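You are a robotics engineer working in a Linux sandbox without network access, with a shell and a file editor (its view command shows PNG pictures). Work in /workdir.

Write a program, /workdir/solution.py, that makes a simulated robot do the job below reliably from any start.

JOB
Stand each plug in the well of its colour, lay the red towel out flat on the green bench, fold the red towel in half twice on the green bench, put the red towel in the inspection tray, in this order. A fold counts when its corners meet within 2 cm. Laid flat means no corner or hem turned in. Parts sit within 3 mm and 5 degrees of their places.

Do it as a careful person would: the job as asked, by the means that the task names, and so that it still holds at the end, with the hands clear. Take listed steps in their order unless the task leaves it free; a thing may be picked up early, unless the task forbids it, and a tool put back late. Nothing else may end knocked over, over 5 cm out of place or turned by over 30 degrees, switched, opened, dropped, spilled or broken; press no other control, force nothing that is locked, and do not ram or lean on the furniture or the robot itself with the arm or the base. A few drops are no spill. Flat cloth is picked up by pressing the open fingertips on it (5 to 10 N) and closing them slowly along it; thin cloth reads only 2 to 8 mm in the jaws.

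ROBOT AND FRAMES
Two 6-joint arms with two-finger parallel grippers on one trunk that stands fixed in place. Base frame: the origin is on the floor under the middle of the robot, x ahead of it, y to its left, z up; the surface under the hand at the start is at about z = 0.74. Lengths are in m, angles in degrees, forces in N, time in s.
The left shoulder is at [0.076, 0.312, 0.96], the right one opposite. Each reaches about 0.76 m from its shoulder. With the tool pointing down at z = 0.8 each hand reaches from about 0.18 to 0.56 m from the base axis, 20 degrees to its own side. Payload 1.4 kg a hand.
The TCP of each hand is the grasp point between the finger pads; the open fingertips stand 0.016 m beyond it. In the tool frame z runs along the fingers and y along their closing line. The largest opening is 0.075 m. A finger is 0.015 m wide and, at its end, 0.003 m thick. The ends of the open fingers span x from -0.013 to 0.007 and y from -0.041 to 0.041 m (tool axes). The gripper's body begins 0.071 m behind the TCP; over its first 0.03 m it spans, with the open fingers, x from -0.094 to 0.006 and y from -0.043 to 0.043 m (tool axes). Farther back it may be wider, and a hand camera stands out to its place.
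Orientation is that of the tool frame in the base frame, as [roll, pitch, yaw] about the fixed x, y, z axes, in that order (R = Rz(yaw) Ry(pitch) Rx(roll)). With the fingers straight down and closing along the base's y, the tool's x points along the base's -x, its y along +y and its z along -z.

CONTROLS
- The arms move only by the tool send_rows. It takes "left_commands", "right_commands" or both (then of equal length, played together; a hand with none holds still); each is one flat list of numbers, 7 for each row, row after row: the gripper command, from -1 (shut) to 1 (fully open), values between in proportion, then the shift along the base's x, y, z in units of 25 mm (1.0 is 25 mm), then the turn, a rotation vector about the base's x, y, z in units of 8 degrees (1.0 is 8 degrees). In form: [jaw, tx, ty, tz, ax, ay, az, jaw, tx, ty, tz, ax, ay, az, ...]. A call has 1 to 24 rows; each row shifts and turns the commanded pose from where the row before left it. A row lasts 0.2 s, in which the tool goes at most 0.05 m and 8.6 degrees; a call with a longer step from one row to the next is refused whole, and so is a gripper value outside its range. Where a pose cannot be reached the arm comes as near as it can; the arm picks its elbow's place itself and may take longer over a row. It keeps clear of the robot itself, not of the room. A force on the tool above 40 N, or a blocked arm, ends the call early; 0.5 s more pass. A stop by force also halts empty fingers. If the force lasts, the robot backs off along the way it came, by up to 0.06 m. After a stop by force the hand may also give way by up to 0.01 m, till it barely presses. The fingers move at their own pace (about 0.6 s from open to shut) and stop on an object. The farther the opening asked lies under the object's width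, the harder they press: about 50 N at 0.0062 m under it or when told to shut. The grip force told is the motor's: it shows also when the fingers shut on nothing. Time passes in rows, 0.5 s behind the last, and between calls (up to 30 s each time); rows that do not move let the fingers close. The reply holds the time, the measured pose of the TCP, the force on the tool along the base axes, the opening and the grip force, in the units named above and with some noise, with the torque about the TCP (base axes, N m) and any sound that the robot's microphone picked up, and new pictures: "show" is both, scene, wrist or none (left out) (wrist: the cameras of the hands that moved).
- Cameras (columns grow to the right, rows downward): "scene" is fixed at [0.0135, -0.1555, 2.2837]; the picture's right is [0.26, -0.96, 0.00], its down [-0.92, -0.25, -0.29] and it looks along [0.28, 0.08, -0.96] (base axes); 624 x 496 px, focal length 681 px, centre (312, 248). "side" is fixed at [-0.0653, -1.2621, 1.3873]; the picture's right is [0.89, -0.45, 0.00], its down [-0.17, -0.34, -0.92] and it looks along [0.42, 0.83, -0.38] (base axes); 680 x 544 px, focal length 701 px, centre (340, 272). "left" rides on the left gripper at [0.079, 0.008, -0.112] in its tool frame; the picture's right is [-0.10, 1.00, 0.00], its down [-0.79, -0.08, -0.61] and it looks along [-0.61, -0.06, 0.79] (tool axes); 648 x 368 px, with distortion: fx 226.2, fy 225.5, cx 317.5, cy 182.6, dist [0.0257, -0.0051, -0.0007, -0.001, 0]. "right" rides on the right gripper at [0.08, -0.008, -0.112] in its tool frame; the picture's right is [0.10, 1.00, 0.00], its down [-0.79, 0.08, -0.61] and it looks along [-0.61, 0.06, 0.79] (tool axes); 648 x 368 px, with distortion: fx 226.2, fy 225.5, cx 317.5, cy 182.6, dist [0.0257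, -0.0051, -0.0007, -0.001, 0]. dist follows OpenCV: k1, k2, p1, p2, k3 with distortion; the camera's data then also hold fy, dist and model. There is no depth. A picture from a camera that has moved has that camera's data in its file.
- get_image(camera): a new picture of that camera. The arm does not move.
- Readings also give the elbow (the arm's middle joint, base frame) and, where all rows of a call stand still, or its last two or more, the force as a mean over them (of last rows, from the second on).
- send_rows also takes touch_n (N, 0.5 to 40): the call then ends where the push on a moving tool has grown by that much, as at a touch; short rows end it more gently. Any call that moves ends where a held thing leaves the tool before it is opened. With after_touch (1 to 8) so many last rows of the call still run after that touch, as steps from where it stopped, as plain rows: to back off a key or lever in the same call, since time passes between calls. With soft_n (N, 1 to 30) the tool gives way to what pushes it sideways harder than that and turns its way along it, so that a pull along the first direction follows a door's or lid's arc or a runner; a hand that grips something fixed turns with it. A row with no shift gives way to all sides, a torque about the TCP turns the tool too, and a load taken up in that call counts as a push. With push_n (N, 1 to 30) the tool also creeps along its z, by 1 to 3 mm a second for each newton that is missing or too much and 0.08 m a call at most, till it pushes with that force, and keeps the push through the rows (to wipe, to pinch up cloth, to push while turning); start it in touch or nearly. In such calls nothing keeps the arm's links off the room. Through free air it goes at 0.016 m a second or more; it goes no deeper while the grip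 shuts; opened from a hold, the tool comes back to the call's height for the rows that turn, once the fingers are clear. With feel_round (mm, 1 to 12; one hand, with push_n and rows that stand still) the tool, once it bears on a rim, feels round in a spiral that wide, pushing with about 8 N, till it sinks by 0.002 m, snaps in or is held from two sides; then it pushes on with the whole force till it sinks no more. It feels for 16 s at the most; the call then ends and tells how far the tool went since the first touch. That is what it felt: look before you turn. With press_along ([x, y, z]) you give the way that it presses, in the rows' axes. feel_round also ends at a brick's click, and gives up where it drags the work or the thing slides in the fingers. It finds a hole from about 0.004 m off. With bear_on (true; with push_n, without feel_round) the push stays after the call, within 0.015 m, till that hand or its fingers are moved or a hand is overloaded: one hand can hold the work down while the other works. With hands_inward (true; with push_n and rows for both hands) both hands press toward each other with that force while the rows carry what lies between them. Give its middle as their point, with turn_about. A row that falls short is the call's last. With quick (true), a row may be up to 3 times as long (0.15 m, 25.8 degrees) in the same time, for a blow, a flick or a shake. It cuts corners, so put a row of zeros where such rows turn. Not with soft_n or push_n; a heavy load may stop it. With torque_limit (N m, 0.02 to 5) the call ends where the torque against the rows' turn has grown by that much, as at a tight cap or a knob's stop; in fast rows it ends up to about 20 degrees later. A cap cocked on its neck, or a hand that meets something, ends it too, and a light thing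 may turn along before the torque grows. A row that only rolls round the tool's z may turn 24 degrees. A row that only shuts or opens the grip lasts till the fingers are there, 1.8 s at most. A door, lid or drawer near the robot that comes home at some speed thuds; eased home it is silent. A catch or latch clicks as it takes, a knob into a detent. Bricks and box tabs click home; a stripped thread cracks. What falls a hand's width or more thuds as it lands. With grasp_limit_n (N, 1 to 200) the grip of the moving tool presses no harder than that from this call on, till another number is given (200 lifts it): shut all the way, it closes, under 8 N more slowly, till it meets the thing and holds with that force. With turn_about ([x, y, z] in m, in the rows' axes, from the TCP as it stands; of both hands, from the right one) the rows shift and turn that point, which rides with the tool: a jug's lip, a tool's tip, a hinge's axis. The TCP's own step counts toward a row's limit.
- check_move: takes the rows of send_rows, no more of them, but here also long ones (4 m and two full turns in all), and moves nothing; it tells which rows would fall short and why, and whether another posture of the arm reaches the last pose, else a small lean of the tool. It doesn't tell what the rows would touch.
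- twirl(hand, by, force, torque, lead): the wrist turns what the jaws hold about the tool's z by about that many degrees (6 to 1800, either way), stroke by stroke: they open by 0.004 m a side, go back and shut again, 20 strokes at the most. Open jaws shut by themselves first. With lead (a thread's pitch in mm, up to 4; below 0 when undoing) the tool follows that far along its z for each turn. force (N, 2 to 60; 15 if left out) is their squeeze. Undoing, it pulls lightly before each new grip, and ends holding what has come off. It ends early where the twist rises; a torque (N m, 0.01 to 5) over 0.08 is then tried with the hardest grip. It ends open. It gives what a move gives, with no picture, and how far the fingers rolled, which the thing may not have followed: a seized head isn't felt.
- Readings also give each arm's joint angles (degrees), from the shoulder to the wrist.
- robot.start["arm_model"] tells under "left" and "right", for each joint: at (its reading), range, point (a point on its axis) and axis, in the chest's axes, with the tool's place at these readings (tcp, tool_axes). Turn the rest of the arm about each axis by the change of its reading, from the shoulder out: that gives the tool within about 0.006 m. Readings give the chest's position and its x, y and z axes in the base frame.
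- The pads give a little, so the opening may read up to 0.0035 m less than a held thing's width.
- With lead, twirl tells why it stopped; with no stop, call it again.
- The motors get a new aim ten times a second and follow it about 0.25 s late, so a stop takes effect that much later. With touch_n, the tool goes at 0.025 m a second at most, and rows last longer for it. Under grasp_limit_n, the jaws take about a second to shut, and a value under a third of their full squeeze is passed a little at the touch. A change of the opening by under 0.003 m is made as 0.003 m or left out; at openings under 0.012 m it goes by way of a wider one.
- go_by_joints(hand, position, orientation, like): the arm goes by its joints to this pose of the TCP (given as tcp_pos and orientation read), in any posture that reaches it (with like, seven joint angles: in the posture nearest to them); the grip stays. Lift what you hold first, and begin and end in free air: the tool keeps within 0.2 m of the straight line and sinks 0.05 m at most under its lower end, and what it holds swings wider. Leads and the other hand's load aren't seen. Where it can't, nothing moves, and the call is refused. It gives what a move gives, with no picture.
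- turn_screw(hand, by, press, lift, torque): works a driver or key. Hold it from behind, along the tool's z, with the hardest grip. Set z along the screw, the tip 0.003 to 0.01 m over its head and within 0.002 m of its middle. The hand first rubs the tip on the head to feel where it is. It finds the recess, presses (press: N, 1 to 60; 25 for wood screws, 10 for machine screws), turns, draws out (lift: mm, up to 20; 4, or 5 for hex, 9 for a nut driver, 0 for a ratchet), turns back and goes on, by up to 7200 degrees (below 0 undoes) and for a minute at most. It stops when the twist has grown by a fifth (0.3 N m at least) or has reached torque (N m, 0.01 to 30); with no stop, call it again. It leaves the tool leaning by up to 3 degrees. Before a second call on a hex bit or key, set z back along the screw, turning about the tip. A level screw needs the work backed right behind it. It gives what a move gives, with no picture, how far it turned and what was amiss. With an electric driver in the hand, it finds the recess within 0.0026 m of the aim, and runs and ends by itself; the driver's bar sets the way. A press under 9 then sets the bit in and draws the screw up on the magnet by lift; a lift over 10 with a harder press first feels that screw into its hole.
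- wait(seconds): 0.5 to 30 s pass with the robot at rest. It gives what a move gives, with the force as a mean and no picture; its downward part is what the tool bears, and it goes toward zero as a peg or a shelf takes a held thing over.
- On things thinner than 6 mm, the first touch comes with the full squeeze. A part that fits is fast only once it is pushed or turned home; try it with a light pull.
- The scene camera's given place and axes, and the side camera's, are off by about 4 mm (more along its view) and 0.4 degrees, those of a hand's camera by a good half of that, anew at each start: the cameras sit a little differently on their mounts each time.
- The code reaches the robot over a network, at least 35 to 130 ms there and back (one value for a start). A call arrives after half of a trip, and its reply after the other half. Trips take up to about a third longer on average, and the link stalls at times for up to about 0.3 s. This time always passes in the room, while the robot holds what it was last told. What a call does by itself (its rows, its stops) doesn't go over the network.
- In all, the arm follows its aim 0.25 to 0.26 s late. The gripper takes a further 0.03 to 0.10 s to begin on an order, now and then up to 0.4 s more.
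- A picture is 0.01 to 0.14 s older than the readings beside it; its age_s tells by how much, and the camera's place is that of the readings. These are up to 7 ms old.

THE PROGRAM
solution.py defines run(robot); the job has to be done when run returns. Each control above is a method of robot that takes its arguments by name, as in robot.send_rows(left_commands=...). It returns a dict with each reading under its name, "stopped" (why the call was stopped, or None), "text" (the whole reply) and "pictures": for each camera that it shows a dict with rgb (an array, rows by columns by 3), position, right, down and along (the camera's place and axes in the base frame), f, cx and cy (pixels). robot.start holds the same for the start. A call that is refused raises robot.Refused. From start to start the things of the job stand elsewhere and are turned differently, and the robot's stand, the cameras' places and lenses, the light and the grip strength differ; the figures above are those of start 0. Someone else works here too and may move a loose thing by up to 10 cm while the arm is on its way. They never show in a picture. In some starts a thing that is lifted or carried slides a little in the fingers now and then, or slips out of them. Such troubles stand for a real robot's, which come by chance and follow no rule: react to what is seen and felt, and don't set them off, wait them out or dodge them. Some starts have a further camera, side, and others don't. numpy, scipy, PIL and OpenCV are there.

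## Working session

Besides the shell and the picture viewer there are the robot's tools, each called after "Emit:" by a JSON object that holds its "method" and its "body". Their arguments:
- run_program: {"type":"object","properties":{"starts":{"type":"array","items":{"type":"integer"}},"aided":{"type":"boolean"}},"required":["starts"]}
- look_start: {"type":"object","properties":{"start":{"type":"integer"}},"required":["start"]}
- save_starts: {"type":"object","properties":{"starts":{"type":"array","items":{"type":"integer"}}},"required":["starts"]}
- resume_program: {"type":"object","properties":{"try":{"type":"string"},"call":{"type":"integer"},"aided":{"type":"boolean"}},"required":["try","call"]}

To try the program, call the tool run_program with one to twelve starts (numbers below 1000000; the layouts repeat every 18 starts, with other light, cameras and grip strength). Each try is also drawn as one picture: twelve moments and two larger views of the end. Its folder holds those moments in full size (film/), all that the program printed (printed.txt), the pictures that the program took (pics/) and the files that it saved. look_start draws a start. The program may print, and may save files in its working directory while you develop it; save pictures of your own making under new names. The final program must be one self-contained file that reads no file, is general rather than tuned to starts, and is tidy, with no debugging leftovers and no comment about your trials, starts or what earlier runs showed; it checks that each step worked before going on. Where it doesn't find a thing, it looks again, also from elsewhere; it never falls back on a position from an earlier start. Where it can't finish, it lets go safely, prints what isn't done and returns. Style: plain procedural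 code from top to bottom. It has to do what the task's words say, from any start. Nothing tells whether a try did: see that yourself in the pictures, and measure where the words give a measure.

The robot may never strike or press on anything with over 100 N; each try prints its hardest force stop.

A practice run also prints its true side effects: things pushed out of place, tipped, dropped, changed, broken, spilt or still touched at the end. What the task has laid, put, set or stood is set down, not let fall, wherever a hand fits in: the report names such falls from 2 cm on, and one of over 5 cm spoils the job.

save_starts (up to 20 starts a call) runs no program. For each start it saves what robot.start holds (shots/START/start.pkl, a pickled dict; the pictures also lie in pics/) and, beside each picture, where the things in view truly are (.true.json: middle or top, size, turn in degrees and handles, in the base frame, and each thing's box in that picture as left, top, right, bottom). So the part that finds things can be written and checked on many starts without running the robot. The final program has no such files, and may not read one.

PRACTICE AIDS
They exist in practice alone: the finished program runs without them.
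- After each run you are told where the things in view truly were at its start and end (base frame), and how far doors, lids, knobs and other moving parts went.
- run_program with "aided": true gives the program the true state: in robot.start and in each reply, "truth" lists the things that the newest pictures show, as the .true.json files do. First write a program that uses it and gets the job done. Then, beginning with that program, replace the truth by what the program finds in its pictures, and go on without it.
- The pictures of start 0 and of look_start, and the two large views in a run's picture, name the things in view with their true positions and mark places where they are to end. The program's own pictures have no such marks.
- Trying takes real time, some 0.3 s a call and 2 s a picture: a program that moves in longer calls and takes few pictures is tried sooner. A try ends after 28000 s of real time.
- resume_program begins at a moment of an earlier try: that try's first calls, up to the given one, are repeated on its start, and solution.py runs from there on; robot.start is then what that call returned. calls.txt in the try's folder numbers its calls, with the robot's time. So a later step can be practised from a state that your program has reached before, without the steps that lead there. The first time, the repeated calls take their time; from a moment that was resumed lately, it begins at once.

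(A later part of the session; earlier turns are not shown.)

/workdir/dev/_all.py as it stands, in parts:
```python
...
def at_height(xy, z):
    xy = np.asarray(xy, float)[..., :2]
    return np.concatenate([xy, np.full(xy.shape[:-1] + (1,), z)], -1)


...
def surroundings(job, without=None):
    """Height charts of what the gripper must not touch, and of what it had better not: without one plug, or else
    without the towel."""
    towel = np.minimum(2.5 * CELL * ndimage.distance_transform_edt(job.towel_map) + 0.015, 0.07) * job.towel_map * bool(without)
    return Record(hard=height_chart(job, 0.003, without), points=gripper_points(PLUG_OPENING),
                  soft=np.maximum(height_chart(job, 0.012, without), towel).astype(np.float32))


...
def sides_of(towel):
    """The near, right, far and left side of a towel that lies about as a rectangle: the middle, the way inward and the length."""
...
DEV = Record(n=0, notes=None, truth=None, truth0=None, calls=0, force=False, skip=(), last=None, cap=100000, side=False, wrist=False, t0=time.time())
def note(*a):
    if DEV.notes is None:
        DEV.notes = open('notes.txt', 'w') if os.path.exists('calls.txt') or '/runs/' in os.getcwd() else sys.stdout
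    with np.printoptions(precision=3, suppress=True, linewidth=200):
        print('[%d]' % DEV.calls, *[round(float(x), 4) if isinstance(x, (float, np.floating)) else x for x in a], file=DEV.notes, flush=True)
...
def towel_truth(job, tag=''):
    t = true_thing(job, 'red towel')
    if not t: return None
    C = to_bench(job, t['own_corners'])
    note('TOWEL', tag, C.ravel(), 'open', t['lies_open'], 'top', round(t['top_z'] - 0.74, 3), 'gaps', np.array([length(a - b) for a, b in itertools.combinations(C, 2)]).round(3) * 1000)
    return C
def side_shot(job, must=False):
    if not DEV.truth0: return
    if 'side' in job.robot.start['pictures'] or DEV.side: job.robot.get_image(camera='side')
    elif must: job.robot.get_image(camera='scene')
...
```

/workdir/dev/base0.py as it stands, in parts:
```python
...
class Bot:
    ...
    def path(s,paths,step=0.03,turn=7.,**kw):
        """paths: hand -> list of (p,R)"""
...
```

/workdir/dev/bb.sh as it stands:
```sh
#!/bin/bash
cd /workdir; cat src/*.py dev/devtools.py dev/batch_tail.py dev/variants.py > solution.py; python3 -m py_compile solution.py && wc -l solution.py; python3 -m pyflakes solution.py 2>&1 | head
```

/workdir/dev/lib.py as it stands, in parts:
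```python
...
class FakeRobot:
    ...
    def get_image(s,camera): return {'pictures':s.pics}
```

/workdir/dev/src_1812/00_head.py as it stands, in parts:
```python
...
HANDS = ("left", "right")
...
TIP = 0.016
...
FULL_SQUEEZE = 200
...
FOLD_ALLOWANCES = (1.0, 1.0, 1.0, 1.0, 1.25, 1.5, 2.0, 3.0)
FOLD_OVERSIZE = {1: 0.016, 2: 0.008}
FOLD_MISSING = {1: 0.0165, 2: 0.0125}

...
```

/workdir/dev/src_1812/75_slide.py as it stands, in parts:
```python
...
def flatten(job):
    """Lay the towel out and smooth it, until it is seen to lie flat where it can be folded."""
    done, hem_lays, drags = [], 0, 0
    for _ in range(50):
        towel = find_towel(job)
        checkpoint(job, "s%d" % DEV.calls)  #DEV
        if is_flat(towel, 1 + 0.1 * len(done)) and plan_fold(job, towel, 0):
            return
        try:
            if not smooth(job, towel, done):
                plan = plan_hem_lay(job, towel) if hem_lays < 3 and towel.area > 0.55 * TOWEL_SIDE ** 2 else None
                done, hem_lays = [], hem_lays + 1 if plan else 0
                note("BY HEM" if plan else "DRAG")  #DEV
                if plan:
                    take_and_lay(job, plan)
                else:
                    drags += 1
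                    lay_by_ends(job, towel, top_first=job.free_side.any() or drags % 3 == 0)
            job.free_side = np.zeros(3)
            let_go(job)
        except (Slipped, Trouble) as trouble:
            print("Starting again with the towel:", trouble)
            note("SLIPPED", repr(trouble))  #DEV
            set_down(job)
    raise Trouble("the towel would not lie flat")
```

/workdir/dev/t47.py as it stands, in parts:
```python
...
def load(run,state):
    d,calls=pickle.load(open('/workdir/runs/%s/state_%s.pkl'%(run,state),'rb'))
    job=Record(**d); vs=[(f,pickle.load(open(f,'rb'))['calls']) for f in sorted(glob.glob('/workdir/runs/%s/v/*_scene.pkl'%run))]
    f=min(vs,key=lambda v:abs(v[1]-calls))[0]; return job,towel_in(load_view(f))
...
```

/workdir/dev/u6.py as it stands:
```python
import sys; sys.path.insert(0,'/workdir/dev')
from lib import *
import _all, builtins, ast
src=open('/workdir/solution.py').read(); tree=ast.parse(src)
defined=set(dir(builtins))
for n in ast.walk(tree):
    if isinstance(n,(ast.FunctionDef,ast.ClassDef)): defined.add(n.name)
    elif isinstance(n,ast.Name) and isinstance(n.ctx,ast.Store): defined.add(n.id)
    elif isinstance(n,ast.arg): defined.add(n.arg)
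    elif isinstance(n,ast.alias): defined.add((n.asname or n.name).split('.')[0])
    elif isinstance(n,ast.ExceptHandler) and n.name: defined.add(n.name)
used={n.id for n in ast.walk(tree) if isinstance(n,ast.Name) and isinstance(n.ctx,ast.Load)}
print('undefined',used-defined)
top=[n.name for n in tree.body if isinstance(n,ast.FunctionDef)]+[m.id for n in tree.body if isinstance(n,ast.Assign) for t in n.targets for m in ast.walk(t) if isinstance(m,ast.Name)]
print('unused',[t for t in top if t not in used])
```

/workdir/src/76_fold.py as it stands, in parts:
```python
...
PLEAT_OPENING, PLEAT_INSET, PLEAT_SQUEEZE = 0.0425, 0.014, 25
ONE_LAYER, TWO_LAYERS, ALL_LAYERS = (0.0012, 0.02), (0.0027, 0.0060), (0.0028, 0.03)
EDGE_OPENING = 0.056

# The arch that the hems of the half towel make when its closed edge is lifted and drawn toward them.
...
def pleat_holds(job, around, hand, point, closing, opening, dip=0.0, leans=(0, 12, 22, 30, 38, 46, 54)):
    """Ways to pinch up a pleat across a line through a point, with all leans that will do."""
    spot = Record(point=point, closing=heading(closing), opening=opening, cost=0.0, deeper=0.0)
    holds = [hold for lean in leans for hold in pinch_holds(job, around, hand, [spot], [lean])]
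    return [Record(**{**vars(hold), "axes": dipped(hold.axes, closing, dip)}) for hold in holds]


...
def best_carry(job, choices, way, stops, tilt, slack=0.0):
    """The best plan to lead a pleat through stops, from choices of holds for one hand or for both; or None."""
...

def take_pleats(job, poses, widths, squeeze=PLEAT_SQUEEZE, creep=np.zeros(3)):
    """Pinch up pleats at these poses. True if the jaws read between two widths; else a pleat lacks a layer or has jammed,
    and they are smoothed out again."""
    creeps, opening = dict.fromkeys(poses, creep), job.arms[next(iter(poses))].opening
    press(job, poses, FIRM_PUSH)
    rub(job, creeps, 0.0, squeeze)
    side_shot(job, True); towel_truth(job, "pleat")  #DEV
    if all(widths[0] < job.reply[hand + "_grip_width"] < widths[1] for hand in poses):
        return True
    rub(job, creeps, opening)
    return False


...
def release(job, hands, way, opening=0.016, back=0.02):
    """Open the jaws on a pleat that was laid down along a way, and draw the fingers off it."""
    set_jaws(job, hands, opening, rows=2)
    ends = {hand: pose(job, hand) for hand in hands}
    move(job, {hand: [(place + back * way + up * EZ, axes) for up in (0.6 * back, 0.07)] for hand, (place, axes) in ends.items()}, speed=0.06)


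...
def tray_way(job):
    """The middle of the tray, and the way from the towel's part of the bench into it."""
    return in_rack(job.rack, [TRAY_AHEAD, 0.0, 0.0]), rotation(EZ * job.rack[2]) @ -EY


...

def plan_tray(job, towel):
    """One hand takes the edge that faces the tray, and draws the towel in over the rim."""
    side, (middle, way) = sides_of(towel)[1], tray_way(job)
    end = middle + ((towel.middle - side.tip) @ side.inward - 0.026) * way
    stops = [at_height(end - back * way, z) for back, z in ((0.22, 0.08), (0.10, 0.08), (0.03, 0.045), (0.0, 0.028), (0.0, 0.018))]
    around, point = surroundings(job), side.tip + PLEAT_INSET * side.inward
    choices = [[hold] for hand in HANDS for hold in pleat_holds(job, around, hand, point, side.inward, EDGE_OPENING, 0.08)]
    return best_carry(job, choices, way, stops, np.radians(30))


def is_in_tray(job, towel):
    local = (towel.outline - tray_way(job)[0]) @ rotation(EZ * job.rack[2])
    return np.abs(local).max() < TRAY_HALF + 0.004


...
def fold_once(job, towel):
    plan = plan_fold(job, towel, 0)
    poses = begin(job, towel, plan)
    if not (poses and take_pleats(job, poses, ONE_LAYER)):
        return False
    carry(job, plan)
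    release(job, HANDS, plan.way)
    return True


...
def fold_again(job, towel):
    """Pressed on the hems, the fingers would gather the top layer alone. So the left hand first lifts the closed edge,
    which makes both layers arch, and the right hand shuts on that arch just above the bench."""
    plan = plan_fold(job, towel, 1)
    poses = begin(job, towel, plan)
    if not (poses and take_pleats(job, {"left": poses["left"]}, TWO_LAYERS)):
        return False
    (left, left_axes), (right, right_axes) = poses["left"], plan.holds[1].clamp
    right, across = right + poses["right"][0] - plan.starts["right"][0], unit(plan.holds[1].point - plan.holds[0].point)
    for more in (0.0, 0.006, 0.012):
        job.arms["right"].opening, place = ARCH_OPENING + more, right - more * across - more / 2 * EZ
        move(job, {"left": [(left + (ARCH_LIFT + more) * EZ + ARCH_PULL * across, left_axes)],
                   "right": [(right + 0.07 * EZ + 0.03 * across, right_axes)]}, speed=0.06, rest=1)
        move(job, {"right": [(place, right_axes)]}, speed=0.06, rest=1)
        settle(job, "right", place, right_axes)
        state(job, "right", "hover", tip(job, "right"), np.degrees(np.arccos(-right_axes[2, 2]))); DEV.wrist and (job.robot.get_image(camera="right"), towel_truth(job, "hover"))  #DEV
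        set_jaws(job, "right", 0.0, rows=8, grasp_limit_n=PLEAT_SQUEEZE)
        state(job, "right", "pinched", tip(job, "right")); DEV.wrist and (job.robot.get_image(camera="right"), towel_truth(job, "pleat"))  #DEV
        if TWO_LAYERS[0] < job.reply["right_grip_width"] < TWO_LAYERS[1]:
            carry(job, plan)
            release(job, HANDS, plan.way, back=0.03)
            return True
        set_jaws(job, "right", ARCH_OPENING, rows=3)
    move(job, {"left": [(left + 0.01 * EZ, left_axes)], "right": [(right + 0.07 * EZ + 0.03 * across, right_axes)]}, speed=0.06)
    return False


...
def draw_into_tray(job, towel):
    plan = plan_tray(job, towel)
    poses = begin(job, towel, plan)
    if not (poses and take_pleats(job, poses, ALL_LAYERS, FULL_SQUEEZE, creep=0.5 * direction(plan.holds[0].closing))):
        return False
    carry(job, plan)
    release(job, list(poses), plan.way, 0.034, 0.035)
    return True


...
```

```bash
cd /workdir; cp -r src dev/src_1850; python3 - <<'E'
import re
def sub(f,a,b,n=1):
    s=open(f).read(); assert s.count(a)>=1,(f,a); open(f,'w').write(s.replace(a,b) if n==0 else s.replace(a,b,n))
f='src/76_fold.py'
sub(f,'''ONE_LAYER, TWO_LAYERS, ALL_LAYERS = (0.0012, 0.02), (0.0027, 0.0060), (0.0028, 0.03)
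EDGE_OPENING = 0.056
''','''ANY_PLEAT, BOTH_HEMS = (0.0012, 0.02), (0.0030, 0.0060)
EDGE_OPENING, EDGE_BITE = 0.036, 0.022
''')
sub(f,'''def take_pleats(job, poses, widths, squeeze=PLEAT_SQUEEZE, creep=np.zeros(3)):
    """Pinch up pleats at these poses. True if the jaws read between two widths; else a pleat lacks a layer or has jammed,
    and they are smoothed out again."""''','''def take_pleats(job, poses, squeeze=PLEAT_SQUEEZE, creep=np.zeros(3)):
    """Pinch up pleats at these poses. True if every hand has one; else they are smoothed out again."""''')
sub(f,'''    side_shot(job, True); towel_truth(job, "pleat")  #DEV
    if all(widths[0] < job.reply[hand + "_grip_width"] < widths[1] for hand in poses):''','''    job.robot.get_image(camera=next(iter(poses))); towel_truth(job, "pleat")  #DEV
    if all(ANY_PLEAT[0] < job.reply[hand + "_grip_width"] < ANY_PLEAT[1] for hand in poses):''')
sub(f,'take_pleats(job, poses, ONE_LAYER)','take_pleats(job, poses)')
sub(f,'take_pleats(job, {"left": poses["left"]}, TWO_LAYERS)','take_pleats(job, {"left": poses["left"]})')
sub(f,'TWO_LAYERS[0] < job.reply["right_grip_width"] < TWO_LAYERS[1]','BOTH_HEMS[0] < job.reply["right_grip_width"] < BOTH_HEMS[1]')
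sub(f,'take_pleats(job, poses, ALL_LAYERS, FULL_SQUEEZE,','take_pleats(job, poses, FULL_SQUEEZE,')
sub(f,'release(job, list(poses), plan.way, 0.034, 0.035)','release(job, list(poses), plan.way, 0.026, 0.026)')
sub(f,'for more in (0.0, 0.006, 0.012):','for more in (0.0, 0.006):')
s=open(f).read(); a=s.index('def plan_tray'); b=s.index('def is_in_tray')
s=s[:a]+'''def plan_tray(job, towel):
    """One hand takes the fold that faces the tray by its very edge, so that the layers cannot roll, and draws the towel
    in over the rim."""
    side, (middle, way) = sides_of(towel)[1], tray_way(job)
    end = middle + ((towel.middle - side.tip) @ side.inward - EDGE_BITE + 0.005) * way
    around, point = surroundings(job), side.tip + (EDGE_BITE - EDGE_OPENING / 2) * side.inward
    choices = [[hold] for hand in HANDS for hold in pleat_holds(job, around, hand, point, side.inward, EDGE_OPENING, 0.10)]
    ways = ([at_height(end - back * way, max(z, lowest)) for back, z in ((0.22, 0.08), (0.10, 0.08), (0.03, 0.045), (0.0, 0.028), (0.0, 0.0))]
            for lowest in (0.016, 0.024, 0.034))
    return next(filter(None, (best_carry(job, choices, way, stops, tilt) for stops in ways for tilt in np.radians([30, 15]))), None)


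'''+s[b:]
open(f,'w').write(s)
sub('src/75_slide.py','top_first=job.free_side.any() or drags % 3 == 0','top_first=bool(job.free_side.any()) or drags % 3 == 0')
sub('src/00_head.py','FOLD_OVERSIZE = {1: 0.016, 2: 0.008}\nFOLD_MISSING = {1: 0.0165, 2: 0.0125}','FOLD_OVERSIZE = {1: 0.012, 2: 0.011}\nFOLD_MISSING = {1: 0.0155, 2: 0.014}')
E
dev/build.sh >/dev/null; cat > dev/m2.py <<'E'
import sys; sys.path.insert(0,'/workdir/dev')
from t47 import *
for r in (59,20,63,49):
    job,towel=load('118_start%d'%r,'draw_into_tray'); t=time.time(); p=plan_tray(job,towel); pl,a=p.paths['right'][-1]
    print(r,p.cost,pl+TIP*a[:,2],a[:,2],time.time()-t)
E
python3 dev/m2.py; (python3 dev/v1.py 0 2 4 5 6 7 8 9 > dev/o1.txt &  python3 dev/v1.py 10 11 12 13 14 16 17 1 3 > dev/o2.txt; wait); cat dev/o1.txt dev/o2.txt | cut -c1-200
```

```text
59 12.038257881979188 [-0.102 -0.36   0.016] [ 0.364  0.387 -0.847] 0.47870779037475586
20 0.6028406489117724 [-0.101 -0.36   0.016] [ 0.208  0.571 -0.794] 0.37096238136291504
63 0.3487677312650967 [-0.102 -0.361  0.016] [ 0.057  0.58  -0.813] 0.3719792366027832
49 0.17339841727647648 [-0.101 -0.361  0.016] [-0.     0.584 -0.812] 0.368602991104126
[0] FOLD 0 (np.float64(0.665820468380505), [(array([-0.154,  0.223,  0.   ]), -90, 0), (array([-0.154, -0.101,  0.   ]), 90, 0)])
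[0] FOLD 1 (np.float64(17.98352026021358), [(array([-0.148,  0.112,  0.   ]), -90, 46), (array([-0.148, -0.028,  0.   ]), 90, 24)])
L0 turn 1.7 [-0.147  0.038] -2 fold 18.0 [46, 24] 46 [-0.222  0.038] q 0.0 right 0 0 [-0.1   -0.009] tray 0.2 right 6 -3 2s
[0] FOLD 0 (np.float64(0.670861112494322), [(array([-0.154,  0.301,  0.   ]), -90, 0), (array([-0.154, -0.023,  0.   ]), 90, 0)])
[0] FOLD 1 (np.float64(13.463905510911298), [(array([-0.148,  0.213,  0.   ]), -90, 30), (array([-0.148,  0.073,  0.   ]), 90, 30)])
L2 turn 2.3 [-0.147  0.139] -2 fold 13.5 [30, 30] 52 [-0.227  0.139] q 0.0 right 0 0 [-0.101 -0.008] tray 0.6 right 13 -3 2s
[0] FOLD 0 (np.float64(0.6934151924699088), [(array([-0.154,  0.343,  0.   ]), -90, 0), (array([-0.154,  0.019,  0.   ]), 90, 0)])
[0] FOLD 1 (np.float64(14.269853917785763), [(array([-0.148,  0.254,  0.   ]), -90, 30), (array([-0.148,  0.114,  0.   ]), 90, 30)])
L4 turn 3.6 [-0.147  0.18 ] -2 fold 14.3 [30, 30] 52 [-0.278  0.18 ] q 0.0 right 0 0 [-0.101 -0.009] tray 1.5 right 23 -3 2s
[0] FOLD 0 (np.float64(0.7539553153658384), [(array([-0.154,  0.341,  0.   ]), -90, 0), (array([-0.154,  0.017,  0.   ]), 90, 0)])
[0] FOLD 1 (np.float64(14.012094163653124), [(array([-0.148,  0.253,  0.   ]), -90, 30), (array([-0.148,  0.113,  0.   ]), 90, 30)])
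L5 turn 4.0 [-0.147  0.179] -2 fold 14.0 [30, 30] 52 [-0.281  0.179] q 0.0 right 0 0 [-0.102 -0.009] tray 12.0 right 6 -3 2s
[0] FOLD 0 (np.float64(0.6942151284080045), [(array([-0.138,  0.237,  0.   ]), -90, 0), (array([-0.138, -0.087,  0.   ]), 90, 0)])
[0] FOLD 1 (np.float64(13.441117881839563), [(array([-0.135,  0.148,  0.   ]), -89, 30), (array([-0.131,  0.008,  0.   ]), 91, 30)])
L6 turn 1.7 [-0.132  0.074] -2 fold 13.4 [30, 30] 52 [-0.189  0.074] q 0.0 right 0 0 [-0.102 -0.01 ] tray 0.1 right 6 -3 2s
[0] FOLD 0 (np.float64(2.4358305138497407), [(array([-0.154,  0.221,  0.   ]), 90, 0), (array([-0.154, -0.103,  0.   ]), 90, 22)])
[0] FOLD 1 (np.float64(15.250680092361305), [(array([-0.148,  0.045,  0.   ]), -90, 38), (array([-0.148, -0.095,  0.   ]), 90, 30)])
L7 turn 4.3 [-0.147 -0.029] -2 fold 15.3 [38, 30] 52 [-0.267 -0.029] q 0.0 left 0 0 [-0.102 -0.012] tray 3.4 right 30 -3 2s
[0] FOLD 0 (np.float64(1.1039086342106408), [(array([-0.154,  0.243,  0.   ]), -90, 0), (array([-0.154, -0.081,  0.   ]), 90, 0)])
[0] FOLD 1 (np.float64(13.504769467628549), [(array([-0.148,  0.155,  0.   ]), -90, 22), (array([-0.148,  0.015,  0.   ]), 90, 30)])
L8 turn 3.6 [-0.147  0.081] -2 fold 13.5 [22, 30] 52 [-0.279  0.081] q 0.3 right 0 4 [-0.101 -0.008] tray 0.6 right 13 -3 2s
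[0] FOLD 0 (np.float64(1.3306005246907002), [(array([-0.154,  0.223,  0.   ]), -90, 0), (array([-0.154, -0.101,  0.   ]), 90, 12)])
[0] FOLD 1 (np.float64(14.90022074185461), [(array([-0.148,  0.049,  0.   ]), -90, 30), (array([-0.148, -0.091,  0.   ]), 90, 30)])
L9 turn 3.1 [-0.147 -0.026] -2 fold 14.9 [30, 30] 52 [-0.284 -0.026] q 1.1 left 0 8 [-0.102 -0.011] tray 0.7 right 13 -3 2s
[0] FOLD 0 (np.float64(0.6668457479475671), [(array([-0.154,  0.225,  0.   ]), -90, 0), (array([-0.154, -0.099,  0.   ]), 90, 0)])
[0] FOLD 1 (np.float64(15.286626860651317), [(array([-0.148,  0.113,  0.   ]), -90, 38), (array([-0.148, -0.027,  0.   ]), 90, 24)])
L1 turn 1.9 [-0.147  0.039] -2 fold 15.3 [38, 24] 46 [-0.222  0.039] q 0.3 right 0 0 [-0.1   -0.009] tray 0.1 right 6 -3 2s
[0] FOLD 0 (np.float64(0.6798358766963344), [(array([-0.154,  0.225,  0.   ]), -90, 0), (array([-0.154, -0.099,  0.   ]), 90, 0)])
[0] FOLD 1 (np.float64(15.252840606764446), [(array([-0.148,  0.099,  0.   ]), -90, 38), (array([-0.148, -0.041,  0.   ]), 90, 24)])
L3 turn 2.0 [-0.147  0.025] -2 fold 15.3 [38, 24] 46 [-0.234  0.025] q 0.3 right 0 4 [-0.1   -0.009] tray 0.1 right 6 -3 2s
[0] FOLD 0 (np.float64(1.3821402906253073), [(array([-0.154,  0.223,  0.   ]), -90, 0), (array([-0.154, -0.101,  0.   ]), 90, 12)])
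[0] FOLD 1 (np.float64(15.769110432282112), [(array([-0.148,  0.135,  0.   ]), -90, 38), (array([-0.148, -0.005,  0.   ]), 90, 24)])
L10 turn 2.5 [-0.147  0.061] -2 fold 15.8 [38, 24] 46 [-0.267 -0.027] q 1.2 left 0 8 [-0.099 -0.01 ] tray 0.7 right 13 -3 2s
[0] FOLD 0 (np.float64(0.718156164493446), [(array([-0.154,  0.225,  0.   ]), -90, 0), (array([-0.154, -0.099,  0.   ]), 90, 0)])
[0] FOLD 1 (np.float64(15.375012746138554), [(array([-0.148,  0.103,  0.   ]), -90, 38), (array([-0.148, -0.037,  0.   ]), 90, 24)])
L11 turn 3.5 [-0.147  0.029] -2 fold 15.4 [38, 24] 46 [-0.276  0.029] q 0.7 right 0 8 [-0.101 -0.008] tray 0.7 right 13 -3 2s
[0] FOLD 0 (np.float64(0.7237115040657112), [(array([-0.154,  0.237,  0.   ]), -90, 0), (array([-0.154, -0.087,  0.   ]), 90, 0)])
[0] FOLD 1 (np.float64(15.360122473037912), [(array([-0.148,  0.149,  0.   ]), -90, 38), (array([-0.148,  0.009,  0.   ]), 90, 24)])
L12 turn 4.0 [-0.147  0.074] -2 fold 15.4 [38, 24] 46 [-0.276  0.074] q 0.3 right 0 4 [-0.101 -0.01 ] tray 0.6 right 13 -3 2s
[0] FOLD 0 (np.float64(0.6980342913296609), [(array([-0.154,  0.223,  0.   ]), -90, 0), (array([-0.154, -0.101,  0.   ]), 90, 0)])
[0] FOLD 1 (np.float64(15.311828420416038), [(array([-0.148,  0.103,  0.   ]), -90, 38), (array([-0.148, -0.037,  0.   ]), 90, 24)])
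L13 turn 2.0 [-0.147  0.029] -2 fold 15.3 [38, 24] 46 [-0.224  0.029] q 0.0 right 0 0 [-0.101 -0.01 ] tray 0.2 right 6 -3 2s
[0] FOLD 0 (np.float64(2.3624635687576725), [(array([-0.154,  0.223,  0.   ]), 90, 0), (array([-0.154, -0.101,  0.   ]), 90, 22)])
[0] FOLD 1 (np.float64(17.426328586152657), [(array([-0.148,  0.048,  0.   ]), -90, 38), (array([-0.148, -0.092,  0.   ]), 90, 24)])
L14 turn 3.9 [-0.147 -0.026] -2 fold 17.4 [38, 24] 46 [-0.224 -0.026] q 0.0 left 0 0 [-0.1  -0.01] tray 3.4 right 30 -3 2s
[0] FOLD 0 (np.float64(0.6961885334660234), [(array([-0.154,  0.251,  0.   ]), -90, 0), (array([-0.154, -0.073,  0.   ]), 90, 0)])
[0] FOLD 1 (np.float64(14.823218117714806), [(array([-0.148,  0.162,  0.   ]), -90, 30), (array([-0.148,  0.022,  0.   ]), 90, 30)])
L16 turn 3.6 [-0.147  0.088] -2 fold 14.8 [30, 30] 52 [-0.275  0.088] q 0.4 right 0 4 [-0.101 -0.01 ] tray 0.6 right 13 -3 2s
[0] FOLD 0 (np.float64(1.8620856674480362), [(array([-0.154,  0.287,  0.   ]), 90, 0), (array([-0.154, -0.037,  0.   ]), 90, 12)])
[0] FOLD 1 (np.float64(28.665378221659495), [(array([-0.173,  0.193,  0.   ]), -70, 38), (array([-0.125,  0.062,  0.   ]), 110, 24)])
L17 turn 2.9 [-0.147  0.124] 18 fold 28.7 [38, 24] 46 [-0.284  0.124] q 0.6 right 4 8 [-0.101 -0.01 ] tray 4.7 right 38 -3 4s
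```

```bash
cd /workdir; for d in runs/064_start*; do echo -n "$d: "; grep -h "CHECKPOINT plugs" $d/notes.txt | cut -c1-50 | tr '\n' ' '; echo; done
cat > dev/variants.py <<'E'
def variants(n):
    global EDGE_BITE, EDGE_OPENING, fold_and_put_away
    DEV.cap, DEV.toss, DEV.wrist = 500, n not in (30, 33, 22), True
    EDGE_BITE = 0.017 if n in (20, 49, 80, 18, 71) else 0.025
    EDGE_OPENING = EDGE_BITE + 0.014
    note('VARIANT', EDGE_BITE)
    real = fold_and_put_away
    def fold_and_put_away(job, allowance):
        note('RESULT', real(job, allowance))
        return False
E
dev/bb.sh
```

```text
runs/064_start22: [297] CHECKPOINT plugs call 297 clock 525.4 
runs/064_start23: [298] CHECKPOINT plugs call 298 clock 511.5 
runs/064_start24: [277] CHECKPOINT plugs call 277 clock 464.3 
runs/064_start25: [251] CHECKPOINT plugs call 251 clock 385.0 
runs/064_start26: [305] CHECKPOINT plugs call 305 clock 530.7 
runs/064_start27: [272] CHECKPOINT plugs call 272 clock 429.9 
runs/064_start29: [261] CHECKPOINT plugs call 261 clock 512.5 
runs/064_start30: [355] CHECKPOINT plugs call 355 clock 686.1 
runs/064_start31: [427] CHECKPOINT plugs call 427 clock 789.7 
runs/064_start32: [220] CHECKPOINT plugs call 220 clock 342.1 
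runs/064_start35: [285] CHECKPOINT plugs call 285 clock 473.1 
runs/064_start37: [282] CHECKPOINT plugs call 282 clock 496.8 
2722 solution.py
python3.13: No module named pyflakes
```

```bash
cd /workdir; sed -i 's/(30, 33, 22)/(30, 31, 22)/' dev/variants.py; dev/bb.sh 2>/dev/null | head -1; python3 dev/u6.py | head
```

```text
2722 solution.py
undefined set()
unused ['restore']
```

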